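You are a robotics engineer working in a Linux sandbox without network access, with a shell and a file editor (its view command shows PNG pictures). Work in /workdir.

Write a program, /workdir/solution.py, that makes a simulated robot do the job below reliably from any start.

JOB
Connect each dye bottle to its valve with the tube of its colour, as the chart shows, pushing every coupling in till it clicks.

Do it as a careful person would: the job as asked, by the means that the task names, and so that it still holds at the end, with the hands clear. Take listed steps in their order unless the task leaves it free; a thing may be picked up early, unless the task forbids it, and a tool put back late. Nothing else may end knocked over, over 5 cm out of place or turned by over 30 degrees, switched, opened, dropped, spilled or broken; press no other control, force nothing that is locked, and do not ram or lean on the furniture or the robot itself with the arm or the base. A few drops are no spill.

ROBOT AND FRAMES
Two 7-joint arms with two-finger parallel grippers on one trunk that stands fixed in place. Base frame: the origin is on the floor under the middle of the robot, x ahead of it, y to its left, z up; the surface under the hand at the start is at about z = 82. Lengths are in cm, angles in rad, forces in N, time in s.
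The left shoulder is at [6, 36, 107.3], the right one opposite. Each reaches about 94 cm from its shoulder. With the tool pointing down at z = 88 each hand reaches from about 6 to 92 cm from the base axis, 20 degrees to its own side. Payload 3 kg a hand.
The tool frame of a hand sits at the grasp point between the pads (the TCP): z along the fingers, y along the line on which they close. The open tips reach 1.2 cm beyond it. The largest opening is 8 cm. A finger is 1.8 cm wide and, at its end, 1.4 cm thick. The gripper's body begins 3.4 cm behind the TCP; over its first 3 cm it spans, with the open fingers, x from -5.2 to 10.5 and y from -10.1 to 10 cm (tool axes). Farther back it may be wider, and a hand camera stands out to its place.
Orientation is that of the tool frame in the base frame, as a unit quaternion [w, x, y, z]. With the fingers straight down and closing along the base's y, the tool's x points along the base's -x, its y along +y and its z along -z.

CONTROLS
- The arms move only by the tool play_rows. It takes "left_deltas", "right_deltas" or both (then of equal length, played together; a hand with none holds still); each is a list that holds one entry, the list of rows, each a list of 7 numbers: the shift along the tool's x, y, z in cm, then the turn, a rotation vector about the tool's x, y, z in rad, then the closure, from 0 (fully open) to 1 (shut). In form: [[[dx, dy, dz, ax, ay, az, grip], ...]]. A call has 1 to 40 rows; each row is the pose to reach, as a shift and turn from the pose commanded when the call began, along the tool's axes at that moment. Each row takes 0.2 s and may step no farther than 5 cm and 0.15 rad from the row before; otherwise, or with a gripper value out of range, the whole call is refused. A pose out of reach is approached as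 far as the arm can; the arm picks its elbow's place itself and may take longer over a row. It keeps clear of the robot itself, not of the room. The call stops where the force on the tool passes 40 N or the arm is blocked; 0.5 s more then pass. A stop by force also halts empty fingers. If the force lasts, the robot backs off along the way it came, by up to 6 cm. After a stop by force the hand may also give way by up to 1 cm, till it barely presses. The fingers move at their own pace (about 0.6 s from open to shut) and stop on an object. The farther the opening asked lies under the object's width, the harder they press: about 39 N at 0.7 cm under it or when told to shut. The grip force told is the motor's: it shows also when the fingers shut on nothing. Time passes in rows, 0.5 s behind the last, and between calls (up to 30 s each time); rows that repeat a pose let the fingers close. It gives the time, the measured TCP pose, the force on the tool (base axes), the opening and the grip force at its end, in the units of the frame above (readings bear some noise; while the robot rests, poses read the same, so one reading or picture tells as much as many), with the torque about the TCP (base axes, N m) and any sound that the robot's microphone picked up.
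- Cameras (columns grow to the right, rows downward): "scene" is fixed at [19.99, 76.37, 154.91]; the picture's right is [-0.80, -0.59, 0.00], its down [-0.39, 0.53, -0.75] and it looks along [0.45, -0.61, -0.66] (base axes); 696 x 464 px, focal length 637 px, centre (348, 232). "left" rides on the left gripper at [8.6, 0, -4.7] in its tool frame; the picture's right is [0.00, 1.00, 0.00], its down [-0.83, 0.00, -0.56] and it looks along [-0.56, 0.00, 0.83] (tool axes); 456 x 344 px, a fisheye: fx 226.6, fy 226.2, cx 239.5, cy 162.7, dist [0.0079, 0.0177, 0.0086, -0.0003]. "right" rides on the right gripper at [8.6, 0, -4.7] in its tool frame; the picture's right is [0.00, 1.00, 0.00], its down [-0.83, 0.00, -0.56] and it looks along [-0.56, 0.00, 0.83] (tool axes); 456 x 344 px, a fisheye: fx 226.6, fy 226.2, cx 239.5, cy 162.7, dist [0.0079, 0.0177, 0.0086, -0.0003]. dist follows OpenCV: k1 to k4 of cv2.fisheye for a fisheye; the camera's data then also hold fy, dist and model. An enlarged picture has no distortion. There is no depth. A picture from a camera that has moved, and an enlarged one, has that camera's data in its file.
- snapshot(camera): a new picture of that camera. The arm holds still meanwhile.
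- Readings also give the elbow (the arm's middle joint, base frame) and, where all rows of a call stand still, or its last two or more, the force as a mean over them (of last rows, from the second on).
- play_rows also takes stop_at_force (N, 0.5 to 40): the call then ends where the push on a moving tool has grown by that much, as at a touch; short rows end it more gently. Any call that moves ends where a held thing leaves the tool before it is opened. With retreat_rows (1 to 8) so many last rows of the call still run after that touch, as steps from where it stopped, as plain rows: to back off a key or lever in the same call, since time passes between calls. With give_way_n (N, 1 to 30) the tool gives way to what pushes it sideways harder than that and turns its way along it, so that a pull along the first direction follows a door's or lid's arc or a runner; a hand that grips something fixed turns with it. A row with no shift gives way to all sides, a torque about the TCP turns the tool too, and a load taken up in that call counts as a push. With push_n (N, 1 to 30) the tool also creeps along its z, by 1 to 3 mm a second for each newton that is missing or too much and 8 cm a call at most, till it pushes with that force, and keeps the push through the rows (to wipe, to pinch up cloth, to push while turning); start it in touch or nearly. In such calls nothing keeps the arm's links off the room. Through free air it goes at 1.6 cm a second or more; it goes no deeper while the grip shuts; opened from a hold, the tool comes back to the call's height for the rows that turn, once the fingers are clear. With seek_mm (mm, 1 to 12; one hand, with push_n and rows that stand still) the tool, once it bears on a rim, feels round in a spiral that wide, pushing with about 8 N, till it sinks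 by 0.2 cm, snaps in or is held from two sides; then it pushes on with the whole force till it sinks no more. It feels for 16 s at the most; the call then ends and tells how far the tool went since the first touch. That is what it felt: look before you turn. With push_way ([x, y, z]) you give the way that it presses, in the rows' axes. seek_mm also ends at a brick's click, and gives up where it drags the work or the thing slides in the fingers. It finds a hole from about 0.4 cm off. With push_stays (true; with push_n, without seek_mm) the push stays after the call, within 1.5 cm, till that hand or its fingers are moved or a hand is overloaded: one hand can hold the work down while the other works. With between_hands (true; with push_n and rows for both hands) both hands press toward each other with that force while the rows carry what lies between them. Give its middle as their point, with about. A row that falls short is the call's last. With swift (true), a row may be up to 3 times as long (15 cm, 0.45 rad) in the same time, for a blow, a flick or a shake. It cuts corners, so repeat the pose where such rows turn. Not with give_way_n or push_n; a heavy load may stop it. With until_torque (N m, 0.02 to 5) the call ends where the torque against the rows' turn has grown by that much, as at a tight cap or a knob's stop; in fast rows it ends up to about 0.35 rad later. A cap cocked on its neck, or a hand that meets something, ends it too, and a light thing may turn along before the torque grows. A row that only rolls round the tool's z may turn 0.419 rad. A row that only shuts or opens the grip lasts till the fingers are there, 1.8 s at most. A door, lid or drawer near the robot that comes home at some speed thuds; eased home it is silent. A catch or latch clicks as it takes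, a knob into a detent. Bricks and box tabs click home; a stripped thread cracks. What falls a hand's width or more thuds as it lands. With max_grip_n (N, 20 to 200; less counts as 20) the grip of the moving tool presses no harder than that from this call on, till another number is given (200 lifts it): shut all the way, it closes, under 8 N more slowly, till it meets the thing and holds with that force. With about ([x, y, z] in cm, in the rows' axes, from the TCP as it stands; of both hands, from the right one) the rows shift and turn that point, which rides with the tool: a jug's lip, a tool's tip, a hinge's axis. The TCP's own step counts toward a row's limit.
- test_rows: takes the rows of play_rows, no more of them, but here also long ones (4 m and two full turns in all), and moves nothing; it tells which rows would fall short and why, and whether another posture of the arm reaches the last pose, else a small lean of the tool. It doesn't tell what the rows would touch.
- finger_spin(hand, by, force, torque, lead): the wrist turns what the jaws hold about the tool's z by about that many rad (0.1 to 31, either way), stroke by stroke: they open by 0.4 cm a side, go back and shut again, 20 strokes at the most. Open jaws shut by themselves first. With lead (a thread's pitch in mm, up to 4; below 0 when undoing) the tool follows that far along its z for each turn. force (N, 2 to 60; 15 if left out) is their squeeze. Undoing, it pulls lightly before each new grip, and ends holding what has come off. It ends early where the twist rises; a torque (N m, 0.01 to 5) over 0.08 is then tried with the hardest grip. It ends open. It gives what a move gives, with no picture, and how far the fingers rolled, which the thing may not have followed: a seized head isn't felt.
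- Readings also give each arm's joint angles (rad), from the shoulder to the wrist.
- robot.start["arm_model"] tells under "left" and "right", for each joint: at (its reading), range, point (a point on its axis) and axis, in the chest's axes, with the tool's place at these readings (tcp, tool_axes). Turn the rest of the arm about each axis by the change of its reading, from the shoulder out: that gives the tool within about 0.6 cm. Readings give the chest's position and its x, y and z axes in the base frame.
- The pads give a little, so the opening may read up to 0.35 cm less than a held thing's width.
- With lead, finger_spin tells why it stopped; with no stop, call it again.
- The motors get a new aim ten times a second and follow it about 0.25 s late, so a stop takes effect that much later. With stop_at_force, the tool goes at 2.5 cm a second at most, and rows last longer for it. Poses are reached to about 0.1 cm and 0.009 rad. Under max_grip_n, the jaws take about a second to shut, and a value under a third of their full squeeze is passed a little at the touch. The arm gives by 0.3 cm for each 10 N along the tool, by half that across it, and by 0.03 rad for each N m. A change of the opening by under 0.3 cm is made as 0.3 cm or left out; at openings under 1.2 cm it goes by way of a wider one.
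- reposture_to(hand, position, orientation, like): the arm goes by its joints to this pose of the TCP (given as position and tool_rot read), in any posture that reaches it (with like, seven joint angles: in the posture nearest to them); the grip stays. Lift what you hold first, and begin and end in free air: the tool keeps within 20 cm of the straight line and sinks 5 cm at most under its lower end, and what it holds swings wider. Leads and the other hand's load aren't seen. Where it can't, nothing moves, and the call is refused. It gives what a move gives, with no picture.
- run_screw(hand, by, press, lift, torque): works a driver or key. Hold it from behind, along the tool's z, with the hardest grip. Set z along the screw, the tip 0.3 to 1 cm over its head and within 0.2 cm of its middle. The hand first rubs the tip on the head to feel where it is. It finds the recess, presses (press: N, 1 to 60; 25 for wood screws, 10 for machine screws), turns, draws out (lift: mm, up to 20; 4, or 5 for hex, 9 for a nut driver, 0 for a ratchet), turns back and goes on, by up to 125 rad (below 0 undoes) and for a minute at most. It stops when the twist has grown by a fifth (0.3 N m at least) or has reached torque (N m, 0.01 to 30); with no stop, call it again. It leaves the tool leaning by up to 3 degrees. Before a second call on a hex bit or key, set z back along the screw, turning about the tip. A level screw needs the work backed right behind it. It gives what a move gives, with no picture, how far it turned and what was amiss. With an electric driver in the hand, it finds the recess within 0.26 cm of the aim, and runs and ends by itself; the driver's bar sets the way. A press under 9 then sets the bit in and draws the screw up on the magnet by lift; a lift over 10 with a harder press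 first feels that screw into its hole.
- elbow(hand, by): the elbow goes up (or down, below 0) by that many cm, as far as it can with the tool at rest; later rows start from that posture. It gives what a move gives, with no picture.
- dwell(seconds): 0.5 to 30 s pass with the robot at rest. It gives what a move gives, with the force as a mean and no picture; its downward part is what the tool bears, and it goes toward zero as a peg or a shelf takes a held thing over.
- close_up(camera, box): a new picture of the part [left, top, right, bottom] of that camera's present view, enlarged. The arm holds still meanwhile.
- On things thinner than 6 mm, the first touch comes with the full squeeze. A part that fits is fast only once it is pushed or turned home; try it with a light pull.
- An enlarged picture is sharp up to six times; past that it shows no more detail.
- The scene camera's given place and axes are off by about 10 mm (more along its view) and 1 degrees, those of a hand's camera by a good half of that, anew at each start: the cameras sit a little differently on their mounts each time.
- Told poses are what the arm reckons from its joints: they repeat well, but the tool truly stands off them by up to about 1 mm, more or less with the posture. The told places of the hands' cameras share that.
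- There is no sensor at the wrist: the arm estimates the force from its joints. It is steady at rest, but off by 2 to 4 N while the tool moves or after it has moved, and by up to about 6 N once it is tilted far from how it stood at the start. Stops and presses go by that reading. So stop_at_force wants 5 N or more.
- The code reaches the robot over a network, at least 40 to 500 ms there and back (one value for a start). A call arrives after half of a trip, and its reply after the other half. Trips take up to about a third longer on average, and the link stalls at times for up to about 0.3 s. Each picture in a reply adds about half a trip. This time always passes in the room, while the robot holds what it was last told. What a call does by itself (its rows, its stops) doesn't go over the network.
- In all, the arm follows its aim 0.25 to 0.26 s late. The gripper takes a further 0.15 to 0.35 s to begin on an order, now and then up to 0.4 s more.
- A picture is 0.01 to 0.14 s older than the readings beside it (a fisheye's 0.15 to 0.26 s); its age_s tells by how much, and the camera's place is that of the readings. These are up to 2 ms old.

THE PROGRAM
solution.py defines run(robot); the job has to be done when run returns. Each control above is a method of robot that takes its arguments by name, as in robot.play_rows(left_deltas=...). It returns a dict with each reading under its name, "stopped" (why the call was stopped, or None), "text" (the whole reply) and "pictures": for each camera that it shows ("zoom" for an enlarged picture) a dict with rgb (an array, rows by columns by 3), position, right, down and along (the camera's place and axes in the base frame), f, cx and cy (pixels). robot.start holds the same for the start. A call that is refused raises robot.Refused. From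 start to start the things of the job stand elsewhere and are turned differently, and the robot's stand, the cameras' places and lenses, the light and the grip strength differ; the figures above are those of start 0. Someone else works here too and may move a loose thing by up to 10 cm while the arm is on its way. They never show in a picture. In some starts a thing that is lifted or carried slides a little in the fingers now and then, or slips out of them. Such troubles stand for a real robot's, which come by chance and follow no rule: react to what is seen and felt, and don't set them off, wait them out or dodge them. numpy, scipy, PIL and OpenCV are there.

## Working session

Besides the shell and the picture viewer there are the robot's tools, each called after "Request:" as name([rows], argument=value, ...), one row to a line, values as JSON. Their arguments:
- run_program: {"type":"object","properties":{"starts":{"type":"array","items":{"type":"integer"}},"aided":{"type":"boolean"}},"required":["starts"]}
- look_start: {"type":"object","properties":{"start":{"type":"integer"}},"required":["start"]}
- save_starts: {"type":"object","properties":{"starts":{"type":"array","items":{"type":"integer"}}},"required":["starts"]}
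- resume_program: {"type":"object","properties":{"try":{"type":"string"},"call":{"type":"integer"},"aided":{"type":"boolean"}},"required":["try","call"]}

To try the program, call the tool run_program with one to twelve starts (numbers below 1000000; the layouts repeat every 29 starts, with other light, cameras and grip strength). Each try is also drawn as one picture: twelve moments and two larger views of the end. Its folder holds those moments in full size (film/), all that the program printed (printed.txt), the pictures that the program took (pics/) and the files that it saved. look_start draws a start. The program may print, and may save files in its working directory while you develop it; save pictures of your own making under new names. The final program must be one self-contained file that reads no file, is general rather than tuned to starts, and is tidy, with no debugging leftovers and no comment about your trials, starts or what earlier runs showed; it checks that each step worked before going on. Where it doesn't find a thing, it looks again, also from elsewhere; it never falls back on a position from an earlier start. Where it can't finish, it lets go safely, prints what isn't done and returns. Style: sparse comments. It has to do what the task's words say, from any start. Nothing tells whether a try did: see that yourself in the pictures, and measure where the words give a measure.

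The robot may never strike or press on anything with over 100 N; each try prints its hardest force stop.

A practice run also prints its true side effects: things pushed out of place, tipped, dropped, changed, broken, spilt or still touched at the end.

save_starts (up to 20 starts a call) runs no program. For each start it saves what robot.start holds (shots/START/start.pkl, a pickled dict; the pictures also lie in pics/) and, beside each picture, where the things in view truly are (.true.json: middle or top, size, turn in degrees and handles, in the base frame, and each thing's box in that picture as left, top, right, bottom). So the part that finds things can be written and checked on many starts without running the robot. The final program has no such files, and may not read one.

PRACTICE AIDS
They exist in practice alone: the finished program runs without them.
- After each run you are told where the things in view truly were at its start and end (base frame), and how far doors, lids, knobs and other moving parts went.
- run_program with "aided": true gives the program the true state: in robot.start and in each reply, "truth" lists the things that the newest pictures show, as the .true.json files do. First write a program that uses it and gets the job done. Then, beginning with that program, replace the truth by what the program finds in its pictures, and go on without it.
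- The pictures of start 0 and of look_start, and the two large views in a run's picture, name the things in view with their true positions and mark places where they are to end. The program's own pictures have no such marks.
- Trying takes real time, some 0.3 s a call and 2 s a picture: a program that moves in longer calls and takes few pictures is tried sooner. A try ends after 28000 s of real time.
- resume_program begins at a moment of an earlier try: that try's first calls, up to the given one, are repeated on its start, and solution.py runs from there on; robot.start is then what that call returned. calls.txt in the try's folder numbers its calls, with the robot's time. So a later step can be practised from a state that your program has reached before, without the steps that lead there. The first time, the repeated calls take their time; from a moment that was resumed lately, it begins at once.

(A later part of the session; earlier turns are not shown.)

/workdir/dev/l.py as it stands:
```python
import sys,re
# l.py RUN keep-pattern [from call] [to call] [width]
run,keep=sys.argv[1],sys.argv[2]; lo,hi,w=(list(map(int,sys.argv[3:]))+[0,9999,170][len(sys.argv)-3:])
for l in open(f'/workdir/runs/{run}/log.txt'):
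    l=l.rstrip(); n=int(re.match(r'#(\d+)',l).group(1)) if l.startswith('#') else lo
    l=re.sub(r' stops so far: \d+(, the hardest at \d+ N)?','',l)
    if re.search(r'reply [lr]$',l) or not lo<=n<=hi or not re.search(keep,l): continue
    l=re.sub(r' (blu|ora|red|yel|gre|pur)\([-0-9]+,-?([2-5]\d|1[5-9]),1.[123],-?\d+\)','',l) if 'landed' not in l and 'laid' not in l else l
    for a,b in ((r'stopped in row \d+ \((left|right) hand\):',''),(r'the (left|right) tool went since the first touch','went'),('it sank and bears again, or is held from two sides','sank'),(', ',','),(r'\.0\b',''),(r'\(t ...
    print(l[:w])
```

Request:
run_program(starts=[29,31,33,34,42,47,49,53,55,50], aided=true)

```text
start 29: the program ran to its end; ended at 1596 s after 725 calls; force stops 1, the hardest at 49 N; side effects: none; picture: runs/023_start29/film.png
truly, at the start (base frame, cm): red tube middle [65.5, -28.7, 82.8]; red coupling middle [75.4, -32.5, 83.2], turned -122.0 degrees; red coupling middle [73.4, -35.9, 83.2], turned -122.0 degrees; yellow tube middle [53.1, 21.4, 82.8]; yellow coupling middle [63.6, 23.5, 83.2], turned -90.0 degrees; yellow coupling middle [63.6, 19.5, 83.2], turned -90.0 degrees; blue tube middle [53.1, 37.5, 82.8]; blue coupling middle [63.6, 39.5, 83.2], turned -90.0 degrees; blue coupling middle [63.6, 35.5, 83.2], turned -90.0 degrees; green tube middle [61.3, -35.5, 82.8]; green coupling middle [71.3, -39.3, 83.2], turned -122.0 degrees; green coupling middle [69.2, -42.7, 83.2], turned -122.0 degrees; orange tube middle [53.1, 29.4, 82.8]; orange coupling middle [63.6, 31.5, 83.2], turned -90.0 degrees; orange coupling middle [63.6, 27.5, 83.2], turned -90.0 degrees; purple tube middle [69.6, -21.9, 82.8]
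truly, at the end (base frame, cm): red tube middle [55.2, 11.3, 87.4]; red coupling middle [59.0, 4.1, 84.6], turned -91.0 degrees; red coupling middle [67.3, 12.4, 90.8], turned -90.0 degrees; yellow tube middle [55.3, 7.0, 85.0]; yellow coupling middle [59.0, 12.4, 84.6], turned -90.0 degrees; yellow coupling middle [67.3, 8.2, 90.8], turned -90.0 degrees; blue tube middle [54.8, 3.0, 87.6]; blue coupling middle [58.9, -4.3, 84.6], turned -91.0 degrees; blue coupling middle [67.2, 4.0, 90.8], turned -90.0 degrees; green tube middle [55.9, 2.2, 85.3]; green coupling middle [59.0, 8.2, 84.6], turned -90.0 degrees; green coupling middle [67.2, -0.2, 90.8], turned -90.0 degrees; orange tube middle [54.6, -8.9, 89.4]; orange coupling middle [58.9, -8.6, 84.6], turned -90.0 degrees; orange coupling middle [67.2, -4.4, 90.7], turned -90.0 degrees; purple tube middle [56.6, -7.9, 85.2]
Trying again: the left hand can't be lifted: stopped in row 1 (left hand): the force on the tool changed by as much as was asked; the commanded pose now lies on the row's line, as far along as the tool got
Trying again: the red coupling doesn't click home
Trying again: the fingers don't get down to the purple tube
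time 1596.0 troubles 3 12 snaps 0 pops

start 31: the program ran to its end; ended at 798 s after 433 calls; force stops 1, the hardest at 40 N; side effects: du base was pushed out of place; du base is still touched; picture: runs/023_start31/film.png
truly, at the start (base frame, cm): red tube middle [61.1, -38.6, 82.8]; red coupling middle [71.5, -36.0, 83.2], turned -87.0 degrees; red coupling middle [71.6, -40.0, 83.2], turned -87.0 degrees; yellow tube middle [56.5, 11.9, 82.8]; yellow coupling middle [67.1, 13.2, 83.2], turned -94.0 degrees; yellow coupling middle [66.8, 9.2, 83.2], turned -94.0 degrees; blue tube middle [57.5, 27.9, 82.8]; blue coupling middle [68.1, 29.2, 83.2], turned -94.0 degrees; blue coupling middle [67.9, 25.2, 83.2], turned -94.0 degrees; green tube middle [61.5, -46.6, 82.8]; green coupling middle [71.8, -44.0, 83.2], turned -87.0 degrees; green coupling middle [72.0, -48.0, 83.2], turned -87.0 degrees; orange tube middle [57.0, 19.9, 82.8]; orange coupling middle [67.6, 21.2, 83.2], turned -94.0 degrees; orange coupling middle [67.3, 17.2, 83.2], turned -94.0 degrees; purple tube middle [60.7, -30.6, 82.8]
truly, at the end (base frame, cm): red tube middle [54.5, -55.9, 83.1]; red coupling middle [57.9, -61.8, 85.9], turned 48.0 degrees; yellow tube middle [59.9, -64.3, 88.2]; blue tube middle [57.5, 27.9, 82.8]; blue coupling middle [68.1, 29.2, 83.2], turned -94.0 degrees; blue coupling middle [67.9, 25.2, 83.2], turned -94.0 degrees; green tube middle [59.0, -64.7, 87.1]; green coupling middle [55.0, -64.8, 85.5], turned 47.0 degrees; orange tube middle [57.0, 19.9, 82.8]; orange coupling middle [67.6, 21.2, 83.2], turned -94.0 degrees; orange coupling middle [67.3, 17.2, 83.2], turned -94.0 degrees; stopper drawer middle [66.1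, -36.4, 63.3], slid to 0.0 (shut 0.0, open 36.0); dosing unit middle [51.6, -53.9, 90.9], turned 48.0 degrees; parts tray middle [66.7, -54.8, 82.5], turned -81.0 degrees; parts tray middle [59.7, 19.7, 82.5], turned -94.0 degrees; cylinder drawer middle [66.1, 9.7, 63.3], slid to 0.0 (shut 0.0, open 36.0)
truly, parts that move: stopper drawer slides from 0 (shut) to 360 (open) mm: 0 at the start, 0 to 0 on the way, 0 at the end; cylinder drawer slides from 0 (shut) to 360 (open) mm: 0 at the start, 0 to 0 on the way, 0 at the end
Trying again: the right hand can't be lifted: stopped in row 1 (right hand): the force on the tool changed by as much as was asked; the commanded pose now lies on the row's line, as far along as the tool got
Trying again: the right hand was stopped: stopped in row 16 (right hand): the force on the tool passed its limit at 40 N (the readings are from after the stop); the commanded pose is now the measured one
Trying again: the red coupling is not as it seemed
Trying again: the red coupling is not as it seemed
Trying again: the red coupling is not as it seemed
Trying again: the fingers don't get down to the red tube
ABORT too many troubles
time 797.6 troubles 6 5 snaps 1 pops

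start 33: the program ran to its end; ended at 372 s after 172 calls; force stops 0; side effects: none; picture: runs/023_start33/film.png
truly, at the start (base frame, cm): red tube middle [65.5, -40.6, 82.8]; red coupling middle [75.9, -38.5, 83.2], turned -90.0 degrees; red coupling middle [75.9, -42.5, 83.2], turned -90.0 degrees; yellow tube middle [56.1, 6.8, 82.8]; yellow coupling middle [66.6, 8.6, 83.2], turned -92.0 degrees; yellow coupling middle [66.5, 4.6, 83.2], turned -92.0 degrees; blue tube middle [56.5, 22.9, 82.8]; blue coupling middle [67.1, 24.6, 83.2], turned -92.0 degrees; blue coupling middle [67.0, 20.6, 83.2], turned -92.0 degrees; green tube middle [65.4, -48.6, 82.8]; green coupling middle [75.9, -46.5, 83.2], turned -90.0 degrees; green coupling middle [75.9, -50.5, 83.2], turned -90.0 degrees; orange tube middle [56.3, 14.8, 82.8]; orange coupling middle [66.8, 16.6, 83.2], turned -92.0 degrees; orange coupling middle [66.7, 12.6, 83.2], turned -92.0 degrees; purple tube middle [65.4, -32.6, 82.8]
truly, at the end (base frame, cm): red tube middle [65.5, -40.6, 82.8]; red coupling middle [75.9, -38.5, 83.2], turned -90.0 degrees; red coupling middle [75.9, -42.5, 83.2], turned -90.0 degrees; yellow tube middle [49.6, -2.4, 82.4]; yellow coupling middle [55.6, -11.4, 82.7], turned -149.0 degrees; yellow coupling middle [59.8, -0.7, 82.7], turned -80.0 degrees; blue tube middle [56.6, 23.0, 82.8]; blue coupling middle [67.1, 24.7, 83.2], turned -92.0 degrees; blue coupling middle [67.1, 20.7, 83.2], turned -92.0 degrees; green tube middle [65.4, -48.6, 82.8]; green coupling middle [75.9, -46.5, 83.2], turned -90.0 degrees; green coupling middle [75.9, -50.5, 83.2], turned -90.0 degrees; orange tube middle [56.5, 15.0, 82.8]; orange coupling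 middle [67.0, 16.7, 83.2], turned -92.0 degrees; orange coupling middle [66.9, 12.6, 83.2], turned -92.0 degrees; purple tube middle [65.4, -32.6, 82.8]
Trying again: the yellow coupling doesn't click home
Trying again: the yellow coupling is not as it seemed
Trying again: the yellow coupling is not as it seemed
Trying again: the yellow coupling is not as it seemed
Trying again: the yellow coupling is not as it seemed
Trying again: the yellow coupling is not as it seemed
ABORT too many troubles
time 370.1 troubles 6 0 snaps 0 pops

start 34: the program ran to its end; ended at 936 s after 447 calls; force stops 4, the hardest at 40 N; side effects: du yellow tube is still touched; picture: runs/023_start34/film.png
truly, at the start (base frame, cm): red tube middle [43.2, -30.5, 82.8]; red coupling middle [53.4, -27.2, 83.2], turned -83.0 degrees; red coupling middle [53.8, -31.2, 83.2], turned -83.0 degrees; yellow tube middle [42.2, 22.0, 82.8]; yellow coupling middle [52.7, 23.7, 83.2], turned -92.0 degrees; yellow coupling middle [52.6, 19.7, 83.2], turned -92.0 degrees; blue tube middle [42.8, 38.1, 82.8]; blue coupling middle [53.4, 39.7, 83.2], turned -92.0 degrees; blue coupling middle [53.2, 35.7, 83.2], turned -92.0 degrees; green tube middle [44.1, -38.4, 82.8]; green coupling middle [54.3, -35.2, 83.2], turned -83.0 degrees; green coupling middle [54.8, -39.2, 83.2], turned -83.0 degrees; orange tube middle [42.5, 30.0, 82.8]; orange coupling middle [53.0, 31.7, 83.2], turned -92.0 degrees; orange coupling middle [52.9, 27.7, 83.2], turned -92.0 degrees; purple tube middle [42.3, -22.5, 82.8]
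truly, at the end (base frame, cm): red tube middle [43.2, -30.3, 82.8]; red coupling middle [53.4, -27.1, 83.2], turned -83.0 degrees; red coupling middle [53.9, -31.1, 83.2], turned -83.0 degrees; yellow tube middle [44.8, 4.9, 85.9]; yellow coupling middle [48.7, 11.2, 84.6], turned -90.0 degrees; yellow coupling middle [57.0, 6.9, 90.8], turned -90.0 degrees; blue tube middle [42.8, 38.1, 82.8]; blue coupling middle [53.4, 39.6, 83.2], turned -92.0 degrees; blue coupling middle [53.2, 35.7, 83.2], turned -92.0 degrees; green tube middle [41.9, 0.3, 83.5]; green coupling middle [48.6, 6.9, 84.6], turned -89.0 degrees; green coupling middle [47.7, 8.3, 82.7], turned -17.0 degrees; orange tube middle [42.5, 30.0, 82.8]; orange coupling middle [53.1, 31.7, 83.2], turned -92.0 degrees; orange coupling middle [52.9, 27.7, 83.2], turned -92.0 degrees; purple tube middle [42.3, -22.4, 82.8]
Trying again: the yellow coupling doesn't click home
Trying again: the green tube is not in the fingers as it should be
Trying again: the fingers don't get down to the green tube
Trying again: the green coupling sits badly in the fingers
Trying again: the green coupling is not as it seemed
Trying again: the green coupling is not as it seemed
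ABORT too many troubles
time 935.4 troubles 6 3 snaps 0 pops

start 42: the program ran to its end; ended at 1347 s after 610 calls; force stops 4, the hardest at 40 N; side effects: du red tube b is still touched; picture: runs/023_start42/film.png
truly, at the start (base frame, cm): red tube middle [45.7, -21.1, 82.8]; red coupling middle [56.1, -18.8, 83.2], turned -89.0 degrees; red coupling middle [56.2, -22.8, 83.2], turned -89.0 degrees; yellow tube middle [41.9, 31.0, 82.8]; yellow coupling middle [52.5, 32.6, 83.2], turned -93.0 degrees; yellow coupling middle [52.3, 28.6, 83.2], turned -93.0 degrees; blue tube middle [42.7, 47.0, 82.8]; blue coupling middle [53.3, 48.5, 83.2], turned -93.0 degrees; blue coupling middle [53.1, 44.5, 83.2], turned -93.0 degrees; green tube middle [45.8, -29.0, 82.8]; green coupling middle [56.3, -26.8, 83.2], turned -89.0 degrees; green coupling middle [56.3, -30.8, 83.2], turned -89.0 degrees; orange tube middle [42.3, 39.0, 82.8]; orange coupling middle [52.9, 40.5, 83.2], turned -93.0 degrees; orange coupling middle [52.7, 36.6, 83.2], turned -93.0 degrees; purple tube middle [45.5, -13.1, 82.8]
truly, at the end (base frame, cm): red tube middle [43.0, 14.8, 87.2]; red coupling middle [49.9, 8.5, 84.6], turned -90.0 degrees; red coupling middle [54.1, 16.8, 90.6], turned -89.0 degrees; yellow tube middle [46.7, 11.1, 84.7]; yellow coupling middle [49.9, 16.9, 84.6], turned -90.0 degrees; yellow coupling middle [58.2, 12.7, 90.8], turned -90.0 degrees; blue tube middle [42.7, 47.1, 82.8]; blue coupling middle [53.3, 48.6, 83.2], turned -93.0 degrees; blue coupling middle [53.1, 44.6, 83.2], turned -93.0 degrees; green tube middle [45.6, 4.6, 85.9]; green coupling middle [49.8, 12.7, 84.6], turned -90.0 degrees; green coupling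 middle [58.2, 4.3, 90.7], turned -88.0 degrees; orange tube middle [42.3, 39.0, 82.8]; orange coupling middle [52.9, 40.6, 83.2], turned -93.0 degrees; orange coupling middle [52.7, 36.6, 83.2], turned -93.0 degrees; purple tube middle [45.5, -13.1, 82.8]
Trying again: the yellow coupling doesn't click home
Trying again: the green coupling sits badly in the fingers
Trying again: the fingers don't get down to the green tube
Trying again: the fingers don't get down to the green tube
Trying again: the fingers don't get down to the green tube
Trying again: the red coupling doesn't click home
ABORT too many troubles
time 1346.2 troubles 6 5 snaps 0 pops

start 47: the program ran to its end; ended at 375 s after 193 calls; force stops 0; side effects: none; picture: runs/023_start47/film.png
truly, at the start (base frame, cm): red tube middle [75.6, -48.6, 82.8]; red coupling middle [85.3, -44.2, 83.2], turned -77.0 degrees; red coupling middle [86.2, -48.1, 83.2], turned -77.0 degrees; yellow tube middle [62.5, 6.6, 82.8]; yellow coupling middle [73.0, 8.5, 83.2], turned -91.0 degrees; yellow coupling middle [72.9, 4.5, 83.2], turned -91.0 degrees; blue tube middle [62.7, 22.6, 82.8]; blue coupling middle [73.2, 24.5, 83.2], turned -91.0 degrees; blue coupling middle [73.1, 20.5, 83.2], turned -91.0 degrees; green tube middle [77.4, -56.4, 82.8]; green coupling middle [87.2, -52.0, 83.2], turned -77.0 degrees; green coupling middle [88.1, -55.9, 83.2], turned -77.0 degrees; orange tube middle [62.6, 14.6, 82.8]; orange coupling middle [73.1, 16.5, 83.2], turned -91.0 degrees; orange coupling middle [73.0, 12.5, 83.2], turned -91.0 degrees; purple tube middle [73.8, -40.9, 82.8]
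truly, at the end (base frame, cm): red tube middle [75.6, -48.6, 82.8]; red coupling middle [85.3, -44.2, 83.2], turned -77.0 degrees; red coupling middle [86.2, -48.1, 83.2], turned -77.0 degrees; yellow tube middle [64.8, -7.7, 85.3]; yellow coupling middle [69.8, -2.2, 84.6], turned -94.0 degrees; yellow coupling middle [77.1, -7.0, 90.6], turned -93.0 degrees; blue tube middle [62.7, 22.6, 82.8]; blue coupling middle [73.2, 24.5, 83.2], turned -91.0 degrees; blue coupling middle [73.1, 20.5, 83.2], turned -91.0 degrees; green tube middle [77.4, -56.4, 82.8]; green coupling middle [87.2, -52.0, 83.2], turned -77.0 degrees; green coupling middle [88.1, -55.9, 83.2], turned -77.0 degrees; orange tube middle [62.6, 14.6, 82.8]; orange coupling middle [73.1, 16.5, 83.2], turned -91.0 degrees; orange coupling middle [73.0, 12.5, 83.2], turned -91.0 degrees; purple tube middle [73.8, -40.9, 82.8]
Trying again: the yellow coupling sits badly in the fingers
Trying again: the yellow coupling is not as it seemed
Trying again: the yellow coupling is not as it seemed
Trying again: the yellow coupling is not as it seemed
Trying again: the yellow coupling is not as it seemed
Trying again: the yellow coupling is not as it seemed
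ABORT too many troubles
time 374.8 troubles 6 1 snaps 0 pops

start 49: the program ran to its end; ended at 1081 s after 492 calls; force stops 0; side effects: du base on the floor; du red tube a on the floor; du yellow tube a on the floor; du blue tube a on the floor; du blue tube b on the floor; du green tube a on the floor; picture: runs/023_start49/film.png
truly, at the start (base frame, cm): red tube middle [69.2, -37.8, 82.8]; red coupling middle [79.1, -34.0, 83.2], turned -80.0 degrees; red coupling middle [79.8, -37.9, 83.2], turned -80.0 degrees; yellow tube middle [61.4, 18.8, 82.8]; yellow coupling middle [71.9, 20.6, 83.2], turned -91.0 degrees; yellow coupling middle [71.8, 16.6, 83.2], turned -91.0 degrees; blue tube middle [61.7, 34.9, 82.8]; blue coupling middle [72.3, 36.6, 83.2], turned -91.0 degrees; blue coupling middle [72.2, 32.6, 83.2], turned -91.0 degrees; green tube middle [70.5, -45.7, 82.8]; green coupling middle [80.5, -41.9, 83.2], turned -80.0 degrees; green coupling middle [81.2, -45.8, 83.2], turned -80.0 degrees; orange tube middle [61.6, 26.8, 82.8]; orange coupling middle [72.1, 28.6, 83.2], turned -91.0 degrees; orange coupling middle [72.0, 24.6, 83.2], turned -91.0 degrees; purple tube middle [67.8, -30.0, 82.8]
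truly, at the end (base frame, cm): red tube middle [26.6, 12.0, 5.4]; red coupling middle [30.9, 19.1, 2.5], turned 37.0 degrees; red coupling middle [19.3, 20.8, 8.7], turned 36.0 degrees; yellow tube middle [30.7, 14.6, 2.9]; yellow coupling middle [24.1, 14.1, 2.5], turned 36.0 degrees; yellow coupling middle [22.6, 23.3, 8.7], turned 35.0 degrees; blue tube middle [43.3, 70.8, 0.4]; blue coupling middle [37.3, 61.0, 1.0], turned -13.0 degrees; blue coupling middle [45.1, 60.3, 0.7], turned -12.0 degrees; green tube middle [37.8, 19.5, 3.3]; green coupling middle [27.6, 16.6, 2.5], turned 37.0 degrees; green coupling middle [34.7, 30.8, 7.2], turned 35.0 degrees; orange tube middle [64.5, 58.4, 82.8]; orange coupling middle [63.3, 47.7, 83.2], turned 159.0 degrees; orange coupling middle [57.1, 50.1, 83.2], turned 148.0 degrees; purple tube middle [40.2, 21.0, 4.0]
Trying again: the unit is not where it was
Trying again: the unit is not where it was
Trying again: the unit is not where it was
Trying again: the unit is not where it was
Trying again: the unit is not where it was
Trying again: the unit is not where it was
ABORT too many troubles
time 1079.7 troubles 6 8 snaps 1 pops

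start 53: the program ran to its end; ended at 1172 s after 569 calls; force stops 1, the hardest at 40 N; side effects: none; picture: runs/023_start53/film.png
truly, at the start (base frame, cm): red tube middle [55.7, -35.5, 82.8]; red coupling middle [66.2, -33.6, 83.2], turned -91.0 degrees; red coupling middle [66.1, -37.6, 83.2], turned -91.0 degrees; yellow tube middle [47.0, 12.7, 82.8]; yellow coupling middle [57.5, 14.6, 83.2], turned -91.0 degrees; yellow coupling middle [57.4, 10.6, 83.2], turned -91.0 degrees; blue tube middle [47.1, 28.7, 82.8]; blue coupling middle [57.7, 30.6, 83.2], turned -91.0 degrees; blue coupling middle [57.6, 26.6, 83.2], turned -91.0 degrees; green tube middle [55.5, -43.5, 82.8]; green coupling middle [66.0, -41.6, 83.2], turned -91.0 degrees; green coupling middle [66.0, -45.6, 83.2], turned -91.0 degrees; orange tube middle [47.1, 20.7, 82.8]; orange coupling middle [57.6, 22.6, 83.2], turned -91.0 degrees; orange coupling middle [57.5, 18.6, 83.2], turned -91.0 degrees; purple tube middle [55.8, -27.5, 82.8]
truly, at the end (base frame, cm): red tube middle [50.0, 1.2, 87.2]; red coupling middle [53.7, -6.2, 84.6], turned -89.0 degrees; red coupling middle [61.9, 2.3, 90.8], turned -89.0 degrees; yellow tube middle [50.5, -3.6, 84.9]; yellow coupling middle [53.6, 2.2, 84.6], turned -89.0 degrees; yellow coupling middle [62.0, -1.9, 90.8], turned -89.0 degrees; blue tube middle [50.0, -7.1, 87.3]; blue coupling middle [53.9, -14.6, 84.6], turned -90.0 degrees; blue coupling middle [62.0, -6.1, 90.8], turned -89.0 degrees; green tube middle [49.8, -9.6, 85.1]; green coupling middle [53.7, -2.0, 84.6], turned -89.0 degrees; green coupling middle [62.1, -10.3, 90.8], turned -89.0 degrees; orange tube middle [49.6, -19.1, 89.5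]; orange coupling middle [53.9, -18.8, 84.6], turned -89.0 degrees; orange coupling middle [62.2, -14.4, 90.7], turned -90.0 degrees; purple tube middle [51.8, -18.3, 85.4]
time 1172.2 troubles 0 12 snaps 0 pops

start 55: the program ran to its end; ended at 1454 s after 692 calls; force stops 3, the hardest at 40 N; side effects: none; picture: runs/023_start55/film.png
truly, at the start (base frame, cm): red tube middle [57.3, -44.5, 82.8]; red coupling middle [66.2, -38.6, 83.2], turned -68.0 degrees; red coupling middle [67.7, -42.3, 83.2], turned -68.0 degrees; yellow tube middle [46.8, 7.0, 82.8]; yellow coupling middle [57.4, 8.6, 83.2], turned -93.0 degrees; yellow coupling middle [57.2, 4.6, 83.2], turned -93.0 degrees; blue tube middle [47.5, 23.1, 82.8]; blue coupling middle [58.1, 24.6, 83.2], turned -93.0 degrees; blue coupling middle [57.9, 20.6, 83.2], turned -93.0 degrees; green tube middle [60.3, -51.9, 82.8]; green coupling middle [69.2, -46.0, 83.2], turned -68.0 degrees; green coupling middle [70.7, -49.7, 83.2], turned -68.0 degrees; orange tube middle [47.2, 15.0, 82.8]; orange coupling middle [57.7, 16.6, 83.2], turned -93.0 degrees; orange coupling middle [57.5, 12.6, 83.2], turned -93.0 degrees; purple tube middle [54.2, -37.1, 82.8]
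truly, at the end (base frame, cm): red tube middle [50.3, -4.0, 87.3]; red coupling middle [54.3, -11.1, 84.6], turned -88.0 degrees; red coupling middle [62.2, -2.4, 90.8], turned -87.0 degrees; yellow tube middle [51.9, -8.3, 85.4]; yellow coupling middle [53.9, -2.7, 84.6], turned -87.0 degrees; yellow coupling middle [62.4, -6.6, 90.8], turned -88.0 degrees; blue tube middle [50.9, -12.0, 87.0]; blue coupling middle [54.7, -19.5, 84.6], turned -88.0 degrees; blue coupling middle [62.6, -10.8, 90.8], turned -87.0 degrees; green tube middle [50.5, -14.7, 85.1]; green coupling middle [54.1, -6.9, 84.6], turned -87.0 degrees; green coupling middle [62.8, -15.0, 90.8], turned -87.0 degrees; orange tube middle [51.5, -18.9, 89.8]; orange coupling middle [63.0, -19.2, 90.8], turned -87.0 degrees; orange coupling middle [54.9, -23.7, 84.6], turned -88.0 degrees; purple tube middle [51.9, -23.8, 85.9]
Trying again: the blue coupling is no longer in its socket
Trying again: the orange tube is not in the fingers as it should be
Trying again: the orange coupling is not as it seemed
time 1453.8 troubles 3 12 snaps 0 pops

start 50: the program ran to its end; ended at 1561 s after 761 calls; force stops 10, the hardest at 51 N; side effects: none; picture: runs/023_start50/film.png
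truly, at the start (base frame, cm): red tube middle [56.3, -33.9, 82.8]; red coupling middle [66.4, -37.4, 83.2], turned -120.0 degrees; red coupling middle [64.4, -40.9, 83.2], turned -120.0 degrees; yellow tube middle [47.2, 16.2, 82.8]; yellow coupling middle [57.7, 18.1, 83.2], turned -91.0 degrees; yellow coupling middle [57.6, 14.1, 83.2], turned -91.0 degrees; blue tube middle [47.4, 32.3, 82.8]; blue coupling middle [58.0, 34.1, 83.2], turned -91.0 degrees; blue coupling middle [57.9, 30.1, 83.2], turned -91.0 degrees; green tube middle [52.3, -40.8, 82.8]; green coupling middle [62.4, -44.4, 83.2], turned -120.0 degrees; green coupling middle [60.4, -47.8, 83.2], turned -120.0 degrees; orange tube middle [47.3, 24.2, 82.8]; orange coupling middle [57.8, 26.1, 83.2], turned -91.0 degrees; orange coupling middle [57.8, 22.1, 83.2], turned -91.0 degrees; purple tube middle [60.3, -27.0, 82.8]
truly, at the end (base frame, cm): red tube middle [54.0, 6.7, 87.1]; red coupling middle [56.8, -1.1, 84.6], turned -95.0 degrees; red coupling middle [65.9, 6.5, 90.8], turned -96.0 degrees; yellow tube middle [53.7, 2.2, 85.1]; yellow coupling middle [57.7, 7.3, 84.6], turned -96.0 degrees; yellow coupling middle [65.5, 2.3, 90.7], turned -96.0 degrees; blue tube middle [53.1, -1.5, 87.2]; blue coupling middle [56.0, -9.4, 84.6], turned -96.0 degrees; blue coupling middle [65.1, -1.9, 90.8], turned -96.0 degrees; green tube middle [57.5, -5.8, 88.5]; green coupling middle [57.2, 3.1, 84.6], turned -94.0 degrees; green coupling middle [64.6, -6.0, 90.8], turned -96.0 degrees; orange tube middle [51.1, -12.7, 89.7]; orange coupling middle [55.6, -13.6, 84.6], turned -96.0 degrees; orange coupling middle [64.3, -10.2, 90.8], turned -96.0 degrees; purple tube middle [51.5, -12.3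, 85.3]
Trying again: the yellow coupling doesn't click home
Trying again: the left hand can't be lifted: stopped in row 1 (left hand): the force on the tool changed by as much as was asked; the commanded pose now lies on the row's line, as far along as the tool got
Trying again: the red tube is not in the fingers as it should be
Trying again: the left hand can't be lifted: stopped in row 1 (left hand): the force on the tool changed by as much as was asked; the commanded pose now lies on the row's line, as far along as the tool got
time 1561.4 troubles 4 12 snaps 0 pops
```

```bash
cd /workdir; cat > dev/ins.py <<'EOF'
import re,sys,glob,ast,numpy as np
def L(s): return [ast.literal_eval(x) for x in re.findall(r'\[[-0-9., ]+\]',s)]
f=lambda v:' '.join('%5.2f'%x for x in v).replace('0.','.')
for r in sorted(glob.glob(f'/workdir/runs/{sys.argv[1]}*')):
    print(r.split('/')[-1]); row=''
    for l in open(r+'/log.txt'):
        m=re.match(r'#(\d+) p\d+ t(\d+) (\S+) ?(.*)',l)
        if not m: continue
        n,t,tag,rest=m.groups(); v=L(rest); tr=re.search(r'TRUE \(\[.*?\], (\S+), (\S+)\)',rest); pit=f'p{tr.group(2)}' if tr else ''
        if tag=='aim':
            if row: print(row)
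            row=f' #{n:>3} {re.search("[a-z]{3}",rest).group()} {"B" if v[2][2]>88 else "V"} l{v[0][1]:.2f} j6 {v[3][5]:.1f}'; t0=int(t)
        elif tag=='inside' and False: pass
        elif tag=='in': row+=f' in{f(v[0])} {pit}'
        elif tag=='pressed': row+=f' pr{f(v[0][:1])}'; t0=int(t)
        elif tag=='sought': row+=f' sk{f(v[0])} {int(t)-t0}s {pit}'
        elif tag=='push': row+=f' {"SNAP" if "snap" in rest else "no"}{f(v[-4 if tr else -3][:1])}{pit}'
        elif tag in('PLUGGED','TROUBLE'): print(row,tag[0],rest[:2] if tag[0]=='P' else rest[:40]); row=''
EOF
python dev/ins.py 023 | tr -s ' ' | cut -c1-150
```

```text
023_start29
 # 62 yel V l0.23 j6 0.2 in .15 .03 .01 p0 pr .27 sk .71 -.01 .09 9s p1 SNAP .57p0 P 0 
 # 99 yel B l0.35 j6 0.3 in-.05 .06 .06 p1 pr .21 sk .59 .01 .08 6s p1 no .50p-3 no .85p-3
 #126 yel B l0.28 j6 0.4 in-.04 .02 -.01 p1 pr .27 sk .82 .04 .04 8s p-1 SNAP .76p-1 T the left hand can't be lifted: stopped i
 #170 gre V l0.23 j6 0.7 in .25 .03 -.00 p0 pr .34 sk .93 .14 -.07 9s p-1 SNAP .60p-1 P 1 
 #225 gre B l0.32 j6 0.4 in .10 .04 .03 p0 pr .45 SNAP .68p0 P 9 
 #259 red V l0.18 j6 0.5 in .07 .02 .04 p1 pr .36 no 1.27p-18 no 1.75p-18
 #300 red V l0.10 j6 0.5 in .01 -.04 -.00 p-9 pr .05 sk .05 -.00 -.01 7s p-9
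 #321 red V l0.10 j6 0.5 in-.11 .07 -.02 p-9 pr-.08 sk-.07 .14 .02 6s p-9 T the red coupling doesn't click home blu(
 #370 red V l0.18 j6 0.3 in .15 .09 .03 p1 pr .31 sk .72 .18 .05 8s p1 SNAP .60p-1 P 2 
 #407 red B l0.32 j6 0.3 in .02 .02 .05 p0 pr .27 sk .70 .08 .23 8s p3 SNAP .82p-1 P 6 
 T the fingers don't get down to the purple
 #467 pur V l0.23 j6 0.4 in .01 .02 .10 pr .16 sk .62 -.07 .30 9s SNAP .58 P 3 
 #504 pur B l0.40 j6 0.2 in .38 -.01 -.01 SNAP .83 P 11
 #541 blu V l0.26 j6 0.4 in-.20 .04 -.04 p1 pr .08 sk 1.06 -.08 .20 17s p3 SNAP .63p1 P 4 
 #596 blu B l0.36 j6 0.4 in .11 .05 .06 p0 pr .23 sk .58 -.00 .07 10s p1 SNAP .62p-1 P 8 
 #636 ora V l0.12 j6 0.7 in-.07 -.03 .03 p1 pr-.03 sk .53 .09 .13 3s p1 SNAP .60p0 P 5 
 #691 ora B l0.38 j6 0.5 in-.03 .01 .03 p1 pr .16 sk .54 -.03 -.22 9s p-4 SNAP .59p-3 P 10
023_start31
 # 64 yel V l0.27 j6 0.4 in .17 .02 -.01 p1 pr .34 sk .81 .04 .02 9s p1 SNAP .56p0 P 0 
 #101 yel B l0.30 j6 0.7 in .05 .03 .01 p1 pr .27 sk .71 -.04 .02 6s p1 no .56p-4 no .97p-4
 #128 yel B l0.27 j6 0.7 in .11 .07 -.02 p-3 pr .16 sk .60 .12 -.03 8s p-3 SNAP .73p-3 P 7 
 #170 gre V l0.20 j6 0.7 in .08 .04 .00 p1 pr .28 sk .68 .11 -.11 6s p-1 SNAP .64p0 P 1 
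 #224 gre B l0.30 j6 0.4 in .27 .08 .01 p0 pr .38 SNAP .89p0 P 9 
 #258 red V l0.20 j6 0.8 in .52 .02 -.01 p1 no .23p3 SNAP .94p0 P 2 
 T the right hand can't be lifted: stopped 
 T the right hand was stopped: stopped in r
 T the red coupling is not as it seemed blu
 T the red coupling is not as it seemed blu
 T the red coupling is not as it seemed blu
 T the fingers don't get down to the red tu
023_start33
 # 63 yel V l0.11 j6 0.8 in-.52 .02 .05 p-5 pr-.51 sk-.18 .04 .05 6s p-6
 # 85 yel V l0.10 j6 0.8 in-.56 -.03 .02 p-6 pr-.55 sk .04 .18 .08 7s p-5
 #107 yel V l0.10 j6 0.8 in-.44 -.02 -.02 p-6 pr-.39 sk-.04 .09 .03 8s p-7 T the yellow coupling doesn't click home b
 T the yellow coupling is not as it seemed 
 T the yellow coupling is not as it seemed 
 T the yellow coupling is not as it seemed 
 T the yellow coupling is not as it seemed 
 T the yellow coupling is not as it seemed 
023_start34
 # 61 yel V l0.29 j6 0.0 in-.00 .07 -.08 p-3 pr .12 sk .56 .14 -.14 8s p-5 no .29p-5 no .86p-6
 # 87 yel V l0.19 j6 0.1 in .05 .07 -.05 p0 pr .20 sk .54 .14 -.03 7s p-1 SNAP .58p-1 P 0 
 #123 yel B l0.32 j6 0.3 in .21 .03 -.03 p0 pr .34 sk .71 .15 -.05 7s p-1 no .31p-4 no 1.32p-5
 #148 yel B l0.27 j6 0.3 in-.04 -.01 .04 p-1 pr .14 sk .62 .03 .02 6s p-2 no .20p-3 no .72p-4
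 #173 yel B l0.27 j6 0.3 in .02 .08 -.00 p-6 pr .18 sk .53 .12 .05 13s p-6 no .14p-6 no .70p-5 T the yellow coupling doesn't click home b
 #221 yel B l0.38 j6 0.2 in-.03 .02 .01 p0 pr .06 sk .49 -.04 .00 9s p1 no .30p-3 no .80p-3
 #246 yel B l0.32 j6 0.2 in-.20 -.00 -.09 p0 pr .04 sk .59 .00 .01 9s p0 SNAP .57p-1 P 7 
 T the green tube is not in the fingers as 
 T the fingers don't get down to the green 
 #312 gre V l0.23 j6 0.6 in .12 .04 -.03 p-1 pr .18 sk 1.13 .45 -.10 16s p-3 SNAP .64p-2 P 1 
 #367 gre B l0.33 j6 0.4 in .05 .10 .02 p1 pr .25 sk .78 .06 .41 17s p6 no 1.34p-11 no 1.82p-13 T the green coupling sits badly in the fin
 T the green coupling is not as it seemed b
 T the green coupling is not as it seemed b
023_start42
 # 63 yel V l0.21 j6 0.1 in .11 .09 -.01 p0 pr .33 sk .85 .18 .02 7s p0 SNAP .59p-2 P 0 
 # 99 yel B l0.36 j6 0.2 in-.03 .05 -.03 p1 pr .13 sk .59 .12 -.06 8s p0 no .36p-4 no .62p-4
 #124 yel B l0.28 j6 0.3 in-.13 .03 .02 p0 pr-.02 sk .48 .04 .03 5s p0 no .31p-3 no .60p-4
 #149 yel B l0.27 j6 0.3 in .16 .06 .00 p-4 pr .20 sk .50 .00 .04 9s p-4 no .29p-4 no .69p-5 T the yellow coupling doesn't click home b
 #197 yel B l0.39 j6 0.1 in .06 .04 -.04 p0 pr .16 sk .55 -.05 -.10 9s p0 no .36p-2 SNAP .69p-3 P 7 
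 #238 gre V l0.20 j6 0.6 in .34 .01 -.14 p0 pr .65 SNAP .69p0 P 1 
 #292 gre B l0.36 j6 0.3 in .03 -.03 -.06 p0 pr .23 sk .61 -.14 .12 9s p2 no .54p-5 no 1.64p-4
 #319 gre B l0.31 j6 0.4 in-.02 -.04 .01 p0 pr .27 sk .66 -.11 .31 8s p5 no 1.27p-9 no 1.41p-9 T the green coupling sits badly in the fin
 T the fingers don't get down to the green 
 T the fingers don't get down to the green 
 T the fingers don't get down to the green 
 #466 gre B l0.34 j6 0.4 in .06 -.01 .03 p0 pr .18 sk .65 -.09 .16 9s p2 SNAP .63p-1 P 9 
 #509 red V l0.20 j6 0.2 in .04 .04 .01 p0 pr .08 sk .62 .12 -.09 8s p-2 SNAP .59p-3 P 2 
 #546 red B l0.30 j6 0.2 in-.03 -.04 -.03 p1 pr .16 sk .76 .11 .13 10s p3 no .32p-4 no .44p-3
 #571 red B l0.27 j6 0.2 in .19 .07 -.04 p-4 pr .23 sk .61 .06 -.01 6s p-3 no .32p-5 no .69p-5
 #596 red B l0.27 j6 0.2 in-.07 .03 .03 p-6 pr-.04 sk .47 .02 .08 10s p-6 no .34p-4 no 1.01p-4 T the red coupling doesn't click home blu(
023_start47
 # 64 yel V l0.25 j6 0.5 in .25 -.03 .04 p1 pr .39 SNAP .85p1 P 0 
 # 98 yel B l0.35 j6 0.7 in .16 .01 -.00 p1 pr .26 sk .79 .04 .32 17s p6 no .97p2 no 1.45p-2
 #125 yel B l0.34 j6 0.8 in .06 .01 .04 p0 pr .17 sk .95 .06 .49 11s p-5 no 1.35p-5 no 1.62p-5 T the yellow coupling sits badly in the fi
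 T the yellow coupling is not as it seemed 
 T the yellow coupling is not as it seemed 
 T the yellow coupling is not as it seemed 
 T the yellow coupling is not as it seemed 
 T the yellow coupling is not as it seemed 
023_start49
 # 63 yel V l0.20 j6 0.4 in .32 .02 -.02 p1 pr .46 SNAP .88p1 P 0 
 # 97 yel B l0.39 j6 0.4 in .23 .04 -.01 p1 pr .35 SNAP .99p0 P 7 
 #135 gre V l0.24 j6 0.9 in .05 .01 .01 p0 pr .37 SNAP .74p0 P 1 
 #188 gre B l0.39 j6 0.4 in .05 .06 -.09 p0 pr .40 SNAP .81p0 P 9 
 #221 red V l0.24 j6 0.8 in .33 .03 -.01 p0 pr .57 SNAP .70p0 P 2 
 #273 red B l0.36 j6 0.5 in .10 .02 -.02 p1 pr .27 sk .65 .00 .04 8s p0 SNAP .73p-2 P 6 
 #320 pur V l0.19 j6 0.6 in .19 -.01 .01 pr .53 SNAP .70 P 3 
 #353 pur B l0.38 j6 0.4 in-.09 .10 -.02 pr .23 sk .68 .11 .22 17s no .33 no 1.04
 #380 pur B l0.31 j6 0.5 in .20 .02 -.05 pr .36 SNAP .90 P 11
 #415 blu V l0.23 j6 0.7 in .29 .01 -.06 p1 pr .42 T the unit is not where it was blu(-22,65,
 T the unit is not where it was blu(18,95,-
 T the unit is not where it was blu(18,95,-
 T the unit is not where it was blu(18,95,-
 T the unit is not where it was blu(18,95,-
 T the unit is not where it was blu(18,95,-
023_start50
 # 64 yel V l0.26 j6 0.1 in-.22 .01 .03 p0 pr .06 sk .45 .10 -.01 7s p-2 no .49p-2 SNAP .82p-2 P 0 
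 #101 yel B l0.36 j6 0.3 in-.14 .01 .05 p0 pr .18 sk .62 -.04 -.02 8s p-1 no .57p-3 no 1.12p-2
 #127 yel B l0.29 j6 0.4 in-.22 .02 .04 p0 pr .04 sk .50 .06 .03 9s p-1 no .21p-4 no .98p-3
 #153 yel B l0.27 j6 0.4 in-.21 .03 .07 p-3 pr-.19 sk .33 .15 .08 2s p-3 T the yellow coupling doesn't click home b
 #199 yel B l0.34 j6 0.3 in-.32 -.01 .02 p0 pr-.12 sk .44 .20 .09 2s p1 no .39p-2 SNAP 1.00p-3 P 7 
 #240 gre V l0.24 j6 0.8 in .13 .04 .02 p0 pr .21 sk .83 .15 .26 16s p3 SNAP .74p0 P 1 
 #295 gre B l0.35 j6 0.5 in .12 -.01 .03 p1 pr .27 sk .70 -.08 .16 9s p3 SNAP .60p-3 P 9 
 #332 red V l0.23 j6 0.6 in .15 -.01 .01 p0 pr .25 sk .80 -.03 .22 10s p3 no .64p2 SNAP 1.57p0 T the left hand can't be lifted: stopped i
 T the red tube is not in the fingers as it
 #406 red B l0.37 j6 0.3 in-.28 .07 .06 p0 pr .00 sk .44 .21 .07 8s p0 no .44p-4 no .84p-3
 #431 red B l0.28 j6 0.4 in-.15 .04 .03 p-1 pr-.13 sk .48 .12 .12 3s p0 SNAP .59p-1 T the left hand can't be lifted: stopped i
 #481 pur V l0.20 j6 0.4 in .12 -.01 .00 pr .20 sk .63 -.06 .21 8s no .23 SNAP .73 P 3 
 #520 pur B l0.34 j6 0.3 in-.10 .01 .06 pr .02 sk .64 -.21 -.02 2s no .31 no 1.33
 #546 pur B l0.27 j6 0.4 in .13 .01 .01 pr .42 SNAP .75 P 11
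 #581 blu V l0.22 j6 0.5 in-.13 .02 .00 p1 pr-.10 sk .50 .13 .07 4s p0 SNAP .64p0 P 4 
 #637 blu B l0.36 j6 0.4 in-.18 .04 .03 p0 pr-.14 sk .49 .17 .10 3s p1 SNAP .58p-1 P 8 
 #676 ora V l0.22 j6 0.6 in-.01 -.11 .06 p0 pr .32 sk 1.25 -.65 .19 15s p1 SNAP .65p0 P 5 
 #728 ora B l0.36 j6 0.4 in .10 .04 .02 p1 pr .25 sk .66 -.03 .17 9s p3 SNAP .63p0 P 10
023_start53
 # 63 yel V l0.28 j6 0.2 in .17 .06 -.00 p0 pr .48 SNAP .70p0 P 0 
 # 96 yel B l0.38 j6 0.3 in .15 .03 -.04 p0 pr .45 SNAP .73p0 P 7 
 #134 gre V l0.26 j6 0.3 in .09 .01 -.04 p0 pr .19 sk .77 .05 .15 12s p2 SNAP .64p0 P 1 
 #188 gre B l0.35 j6 0.3 in .05 -.04 -.04 p1 pr .18 sk .53 -.10 .01 9s p1 SNAP .73p-2 P 9 
 #224 red V l0.23 j6 0.4 in .15 .05 -.02 p0 pr .27 sk .75 -.09 .11 9s p2 SNAP .63p1 P 2 
 #276 red B l0.38 j6 0.4 in .09 .02 -.02 p0 pr .42 SNAP .85p0 P 6 
 #319 pur V l0.21 j6 0.2 in .33 .03 -.03 pr .43 SNAP .91 P 3 
 #352 pur B l0.37 j6 0.2 in-.09 .03 -.00 pr .07 sk .57 -.05 -.09 9s no .36 SNAP 1.09 P 11
 #393 blu V l0.25 j6 0.6 in .20 -.02 -.01 p1 pr .57 SNAP .71p2 P 4 
 #439 blu B l0.35 j6 0.5 in .18 .06 -.02 p1 pr .25 sk .65 .04 .08 8s p2 SNAP .67p-1 P 8 
 #500 ora V l0.23 j6 0.1 in .16 .07 -.06 p0 pr .16 sk .61 .12 .01 8s p1 SNAP .58p0 P 5 
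 #536 ora B l0.34 j6 0.2 in .17 .03 -.04 p0 pr .24 sk .75 .07 -.02 8s p1 SNAP .65p-2 P 10
023_start55
 # 64 yel V l0.28 j6 0.3 in .10 .01 -.05 p1 pr .23 sk .64 .05 .06 7s p2 SNAP .63p0 P 0 
 #100 yel B l0.35 j6 0.4 in .10 .03 -.05 p0 pr .25 sk .58 .14 -.00 7s p2 no .42p-3 SNAP .73p-3 P 7 
 #142 gre V l0.25 j6 0.3 in .04 .05 .03 p0 pr .14 sk .64 .12 -.05 8s p-2 SNAP .65p-1 P 1 
 #195 gre B l0.50 j6 0.1 in-.31 .02 -.05 p-7 pr-.28 sk .38 -.01 -.33 13s p-5 no .28p-4 no .85p-5
 #220 gre B l0.48 j6 0.0 in-.20 .04 -.04 p-4 pr-.18 sk .47 -.15 -.30 6s p-3 no .52p-3 SNAP .71p-3 P 9 
 #257 red V l0.21 j6 0.4 in .20 .03 .00 p0 pr .28 sk .83 -.01 .23 10s p4 SNAP .66p2 P 2 
 #305 red B l0.39 j6 0.5 in .01 -.09 -.01 p0 pr .26 sk .81 -.21 -.10 9s p-1 SNAP .57p-2 P 6 
 #368 pur V l0.25 j6 0.2 in .29 -.03 -.02 pr .66 SNAP .69 P 3 
 #401 pur B l0.37 j6 0.2 in .21 -.01 -.01 pr .35 sk .76 -.09 .15 9s SNAP .66 P 11
 #441 blu V l0.24 j6 0.8 in .24 .04 -.04 p1 pr .45 T the blue coupling is no longer in its so
 #484 blu V l0.24 j6 0.1 in .30 .02 -.05 p0 pr .49 SNAP .72p-1 P 4 
 #512 blu B l0.37 j6 0.3 in .20 -.02 -.05 p0 pr .32 sk .74 -.16 -.01 9s p1 SNAP .63p-2 P 8 
 T the orange tube is not in the fingers as
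 #589 ora V l0.25 j6 0.1 in .12 .05 -.00 p0 pr .27 sk .66 .13 -.00 7s p0 no .43p-3 no 1.04p-2
 #617 ora V l0.19 j6 0.2 in-.04 .04 .01 p0 pr .08 sk .61 .06 .04 8s p1 SNAP .61p-1 P 5 
 T the orange coupling is not as it seemed 
 #663 ora B l0.35 j6 0.2 in .70 -.06 .01 p1 SNAP .67p1 P 10
```

```bash
cd /workdir && python dev/l.py 023_start49 "." 408 432 250; sed -n 413,430p runs/023_start49/calls.txt | tr '\n' ';'; echo; python dev/l.py 023_start31 "." 283 345 250
```

```text
#409 p55 t912 landed [-11.98,-18.48,10.2] [-1.02,.25,0] blu(-11,-19,11.5,-58) blu(-12,-22,1.2,-43) ora(3,28,1.2,-1) ora(3,32,1.2,-1)
#411 p56 t915 track [-.05,.01,-.05] 2.56 [4,8,10] 4 4 False
#413 p57 t917 gauge blue [63.35,-12.22,92.14] [.97,.04,-.23] .77 [.41,-.12,-1.32] [1,0,.02] 1.26 TRUE ([63.8,-12.1,92.1],2,14)
#415 p57 t921 aim [.05,.23,0] blue [66.43,-9.71,85.91] socket [69.97,-9.68,84.51] [.703,.817,-.045,1.449,-.185,.703,.857] TRUE ([67.3,-9.7,84.7],3,1)
#416 p57 t925 in True [.29,.01,-.06] [-1.4,-.6,.7] blue [67.27,-9.68,85.87] TRUE ([68.2,-9.6,84.7],3,1)
#417 p57 t927 pressed [.42,-.01,-.07] [-6.9,.2,.6] blue [67.4,-9.69,85.86] TRUE ([68.3,-9.6,84.7],3,2)
#422 p57 t940 reply l heard: thud
#423 p57 t941 posture left [.229,-.714,-.469,2.611,-.291,1.007,-.026] [-.087,-.646,-.19,2.62,-.051,.97,-.223] [.04,-.03,.07]
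#425 p58 t947 track [0,0,.05] 2.56 [] 4 0 False
#425 p58 t947 track [5.31,16.39,.05] -30 [] 4 1 True
#427 p59 t949 track [0,0,.05] 2.56 [] 4 1 False
#427 p59 t949 track [-1.19,-22.11,.05] 3 [] 4 0 True
#429 p60 t952 track [0,0,.05] 2.56 [] 4 1 False
#429 p60 t952 track [8.31,14.89,.05] -12 [] 4 1 True
#431 p61 t955 track [0,0,.05] 2.56 [] 4 1 False
#431 p61 t955 track [8.31,22.39,.05] -6 [] 4 0 True
#431 p61 t955 TROUBLE the unit is not where it was blu(-22,65,-81.2,78) blu(-29,66,-80.9,77) gre(-33,36,-74.7,-55) gre(-41,22,-79.4,-53) red(-38,24,-79.4,-53) red(-49,26,-73.2,-54) yel(-45,20,-79.4,-54) yel(-46,29,-73.2,-55) [[-.086,-.646,-.19,2.62,-
413 917.1 s close_up;414 919.6 s play_rows;415 921.3 s play_rows;416 924.9 s play_rows;417 926.8 s play_rows;418 929.6 s play_rows;419 930.7 s play_rows;420 934.4 s play_rows;421 935.5 s play_rows;422 939.5 s play_rows;423 940.9 s reposture_to;424 946.6 s play_rows;425 946.9 s snapshot;426 949.3 s play_rows;427 949.5 s snapshot;428 951.9 s play_rows;429 952.2 s snapshot;430 954.8 s play_rows;
#287 p41 t582 posture right [.735,-1.042,-1.037,2.407,-.859,1.286,.126] [-.101,-.485,-.431,2.47,-.115,.946,-.442] [.06,-.03,-.06]
#287 p41 t582 PLUGGED 2 red(-12,-14,.6,-64)
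#289 p41 t585 survey left [-8.93,-13.09,16.89]
#290 p42 t585 seen red [62.49,-25.27,83.11] [.59,.81,-.01] [-3.31,-16.9,-1.56] 1.97 False [8.3,2.05] TRUE ([61.2,-28.1,82.7],8,0)
#290 p42 t585 seen red [60.83,-28.21,82.96] [1,-.03,-.02] [-4.87,-19.9,-1.7] 0 False [5.06,1.63] TRUE ([61.2,-28.1,82.7],8,0)
#290 p42 t585 seen red [47.59,-33.59,82.98] [-.91,-.42,0] [-17.95,-25.68,-1.68] 2.91 False [.43,.09] TRUE ([61.2,-28.1,82.7],8,0)
#292 p42 t593 survey right [-7.84,-19.88,17.45]
#293 p43 t593 seen red [59.25,-21.8,82.9] [.64,.77,.01] [-6.65,-13.53,-1.77] 0 False [.98,.71] TRUE ([58.4,-22.3,85.4],47,2)
#293 p43 t593 seen red [60.43,-27.69,82.79] [.97,.24,-.02] [-5.3,-19.38,-1.88] 0 False [6.02,6.02] TRUE ([61,-27.6,82.7],11,0)
#293 p43 t593 ADVANCE red 6 right 0 1.61 TRUE ([58.4,-22.3,85.4],47,2) ([61,-27.6,82.7],11,0)
#296 p44 t597 near red [58.05,-22.57,85.31] [.68,.73,.03] .98 TRUE ([58.4,-22.3,85.4],47,2)
#299 p44 t602 touch right 0 .22 [.82,.41,0] 2.92 False [-.04,.09,-.34] [.101,.291,.213,2.403,.998,.169,-1.492]
#300 p44 t604 width 1.31
#302 p44 t606 TROUBLE the right hand can't be lifted: the force on the tool changed by as much as was asked
#310 p44 t619 posture right [-.396,-.44,-.159,2.484,.03,.92,-.567] [-.089,-.475,-.438,2.491,-.171,.908,-.421] [.09,-.13,-.49]
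#311 p44 t623 reply l heard: pop
#311 p44 t623 survey left [-8.91,-13.48,17.33]
#313 p45 t625 survey left [-9.03,-11.93,17.45]
#316 p46 t632 survey right [.89,-27.92,17.46]
#319 p47 t635 posture right [-.099,-.485,-.431,2.461,-.12,.958,-.445] [-.099,-.485,-.431,2.463,-.12,.956,-.445] [-.04,-.01,-.07]
#320 p47 t639 survey left [-8.97,5.96,17.52]
#323 p48 t644 survey right [6.97,-43.97,17.32]
#326 p49 t648 posture right [-.082,-.494,-.449,2.47,-.134,.949,-.438] [-.082,-.492,-.449,2.468,-.134,.949,-.438] [.05,0,-.03]
#327 p49 t651 survey left [-3.1,24.91,17.45]
#329 p50 t653 survey left [-2.94,42.06,17.43]
#330 p51 t653 ADVANCE red 6 right 8 4.41 TRUE ([58.1,-59.5,86],140,5) ([56.2,-40.8,82.8],208,-2)
#332 p51 t659 survey right [-8.96,10.46,17.35]
#333 p52 t659 spot [-8,15.5,-.9] .34
#334 p52 t664 reply r the force on the tool passed its limit at 40 N 
#334 p52 t664 TROUBLE the right hand was stopped: the force on the tool passed its limit at 40 N 
#337 p52 t667 posture right [-.131,-.489,-.407,2.477,-.103,.935,-.468] [-.105,-.49,-.429,2.475,-.122,.941,-.45] [.01,-.05,-.01]
#340 p54 t671 inside 0 yellow [65.03,2.07,84.43] [1,-.03,0] 0 [1,0,0] TRUE ([52.3,-67.9,85.1],138,4)
#341 p55 t671 inside 1 green [64.91,-2.13,84.43] [1,-.03,0] 0 [1,0,0] TRUE ([53.9,-53,91.6],136,5)
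#342 p56 t671 inside 2 red [64.78,-6.33,84.43] [1,-.03,0] 0 [1,0,0] TRUE ([57.1,-42.6,82.7],197,0)
#343 p57 t671 inside 7 yellow [73.2,-2.38,90.63] [1,-.03,0] 0 [1,0,0] TRUE ([52.3,-67.9,85.1],138,4)
```

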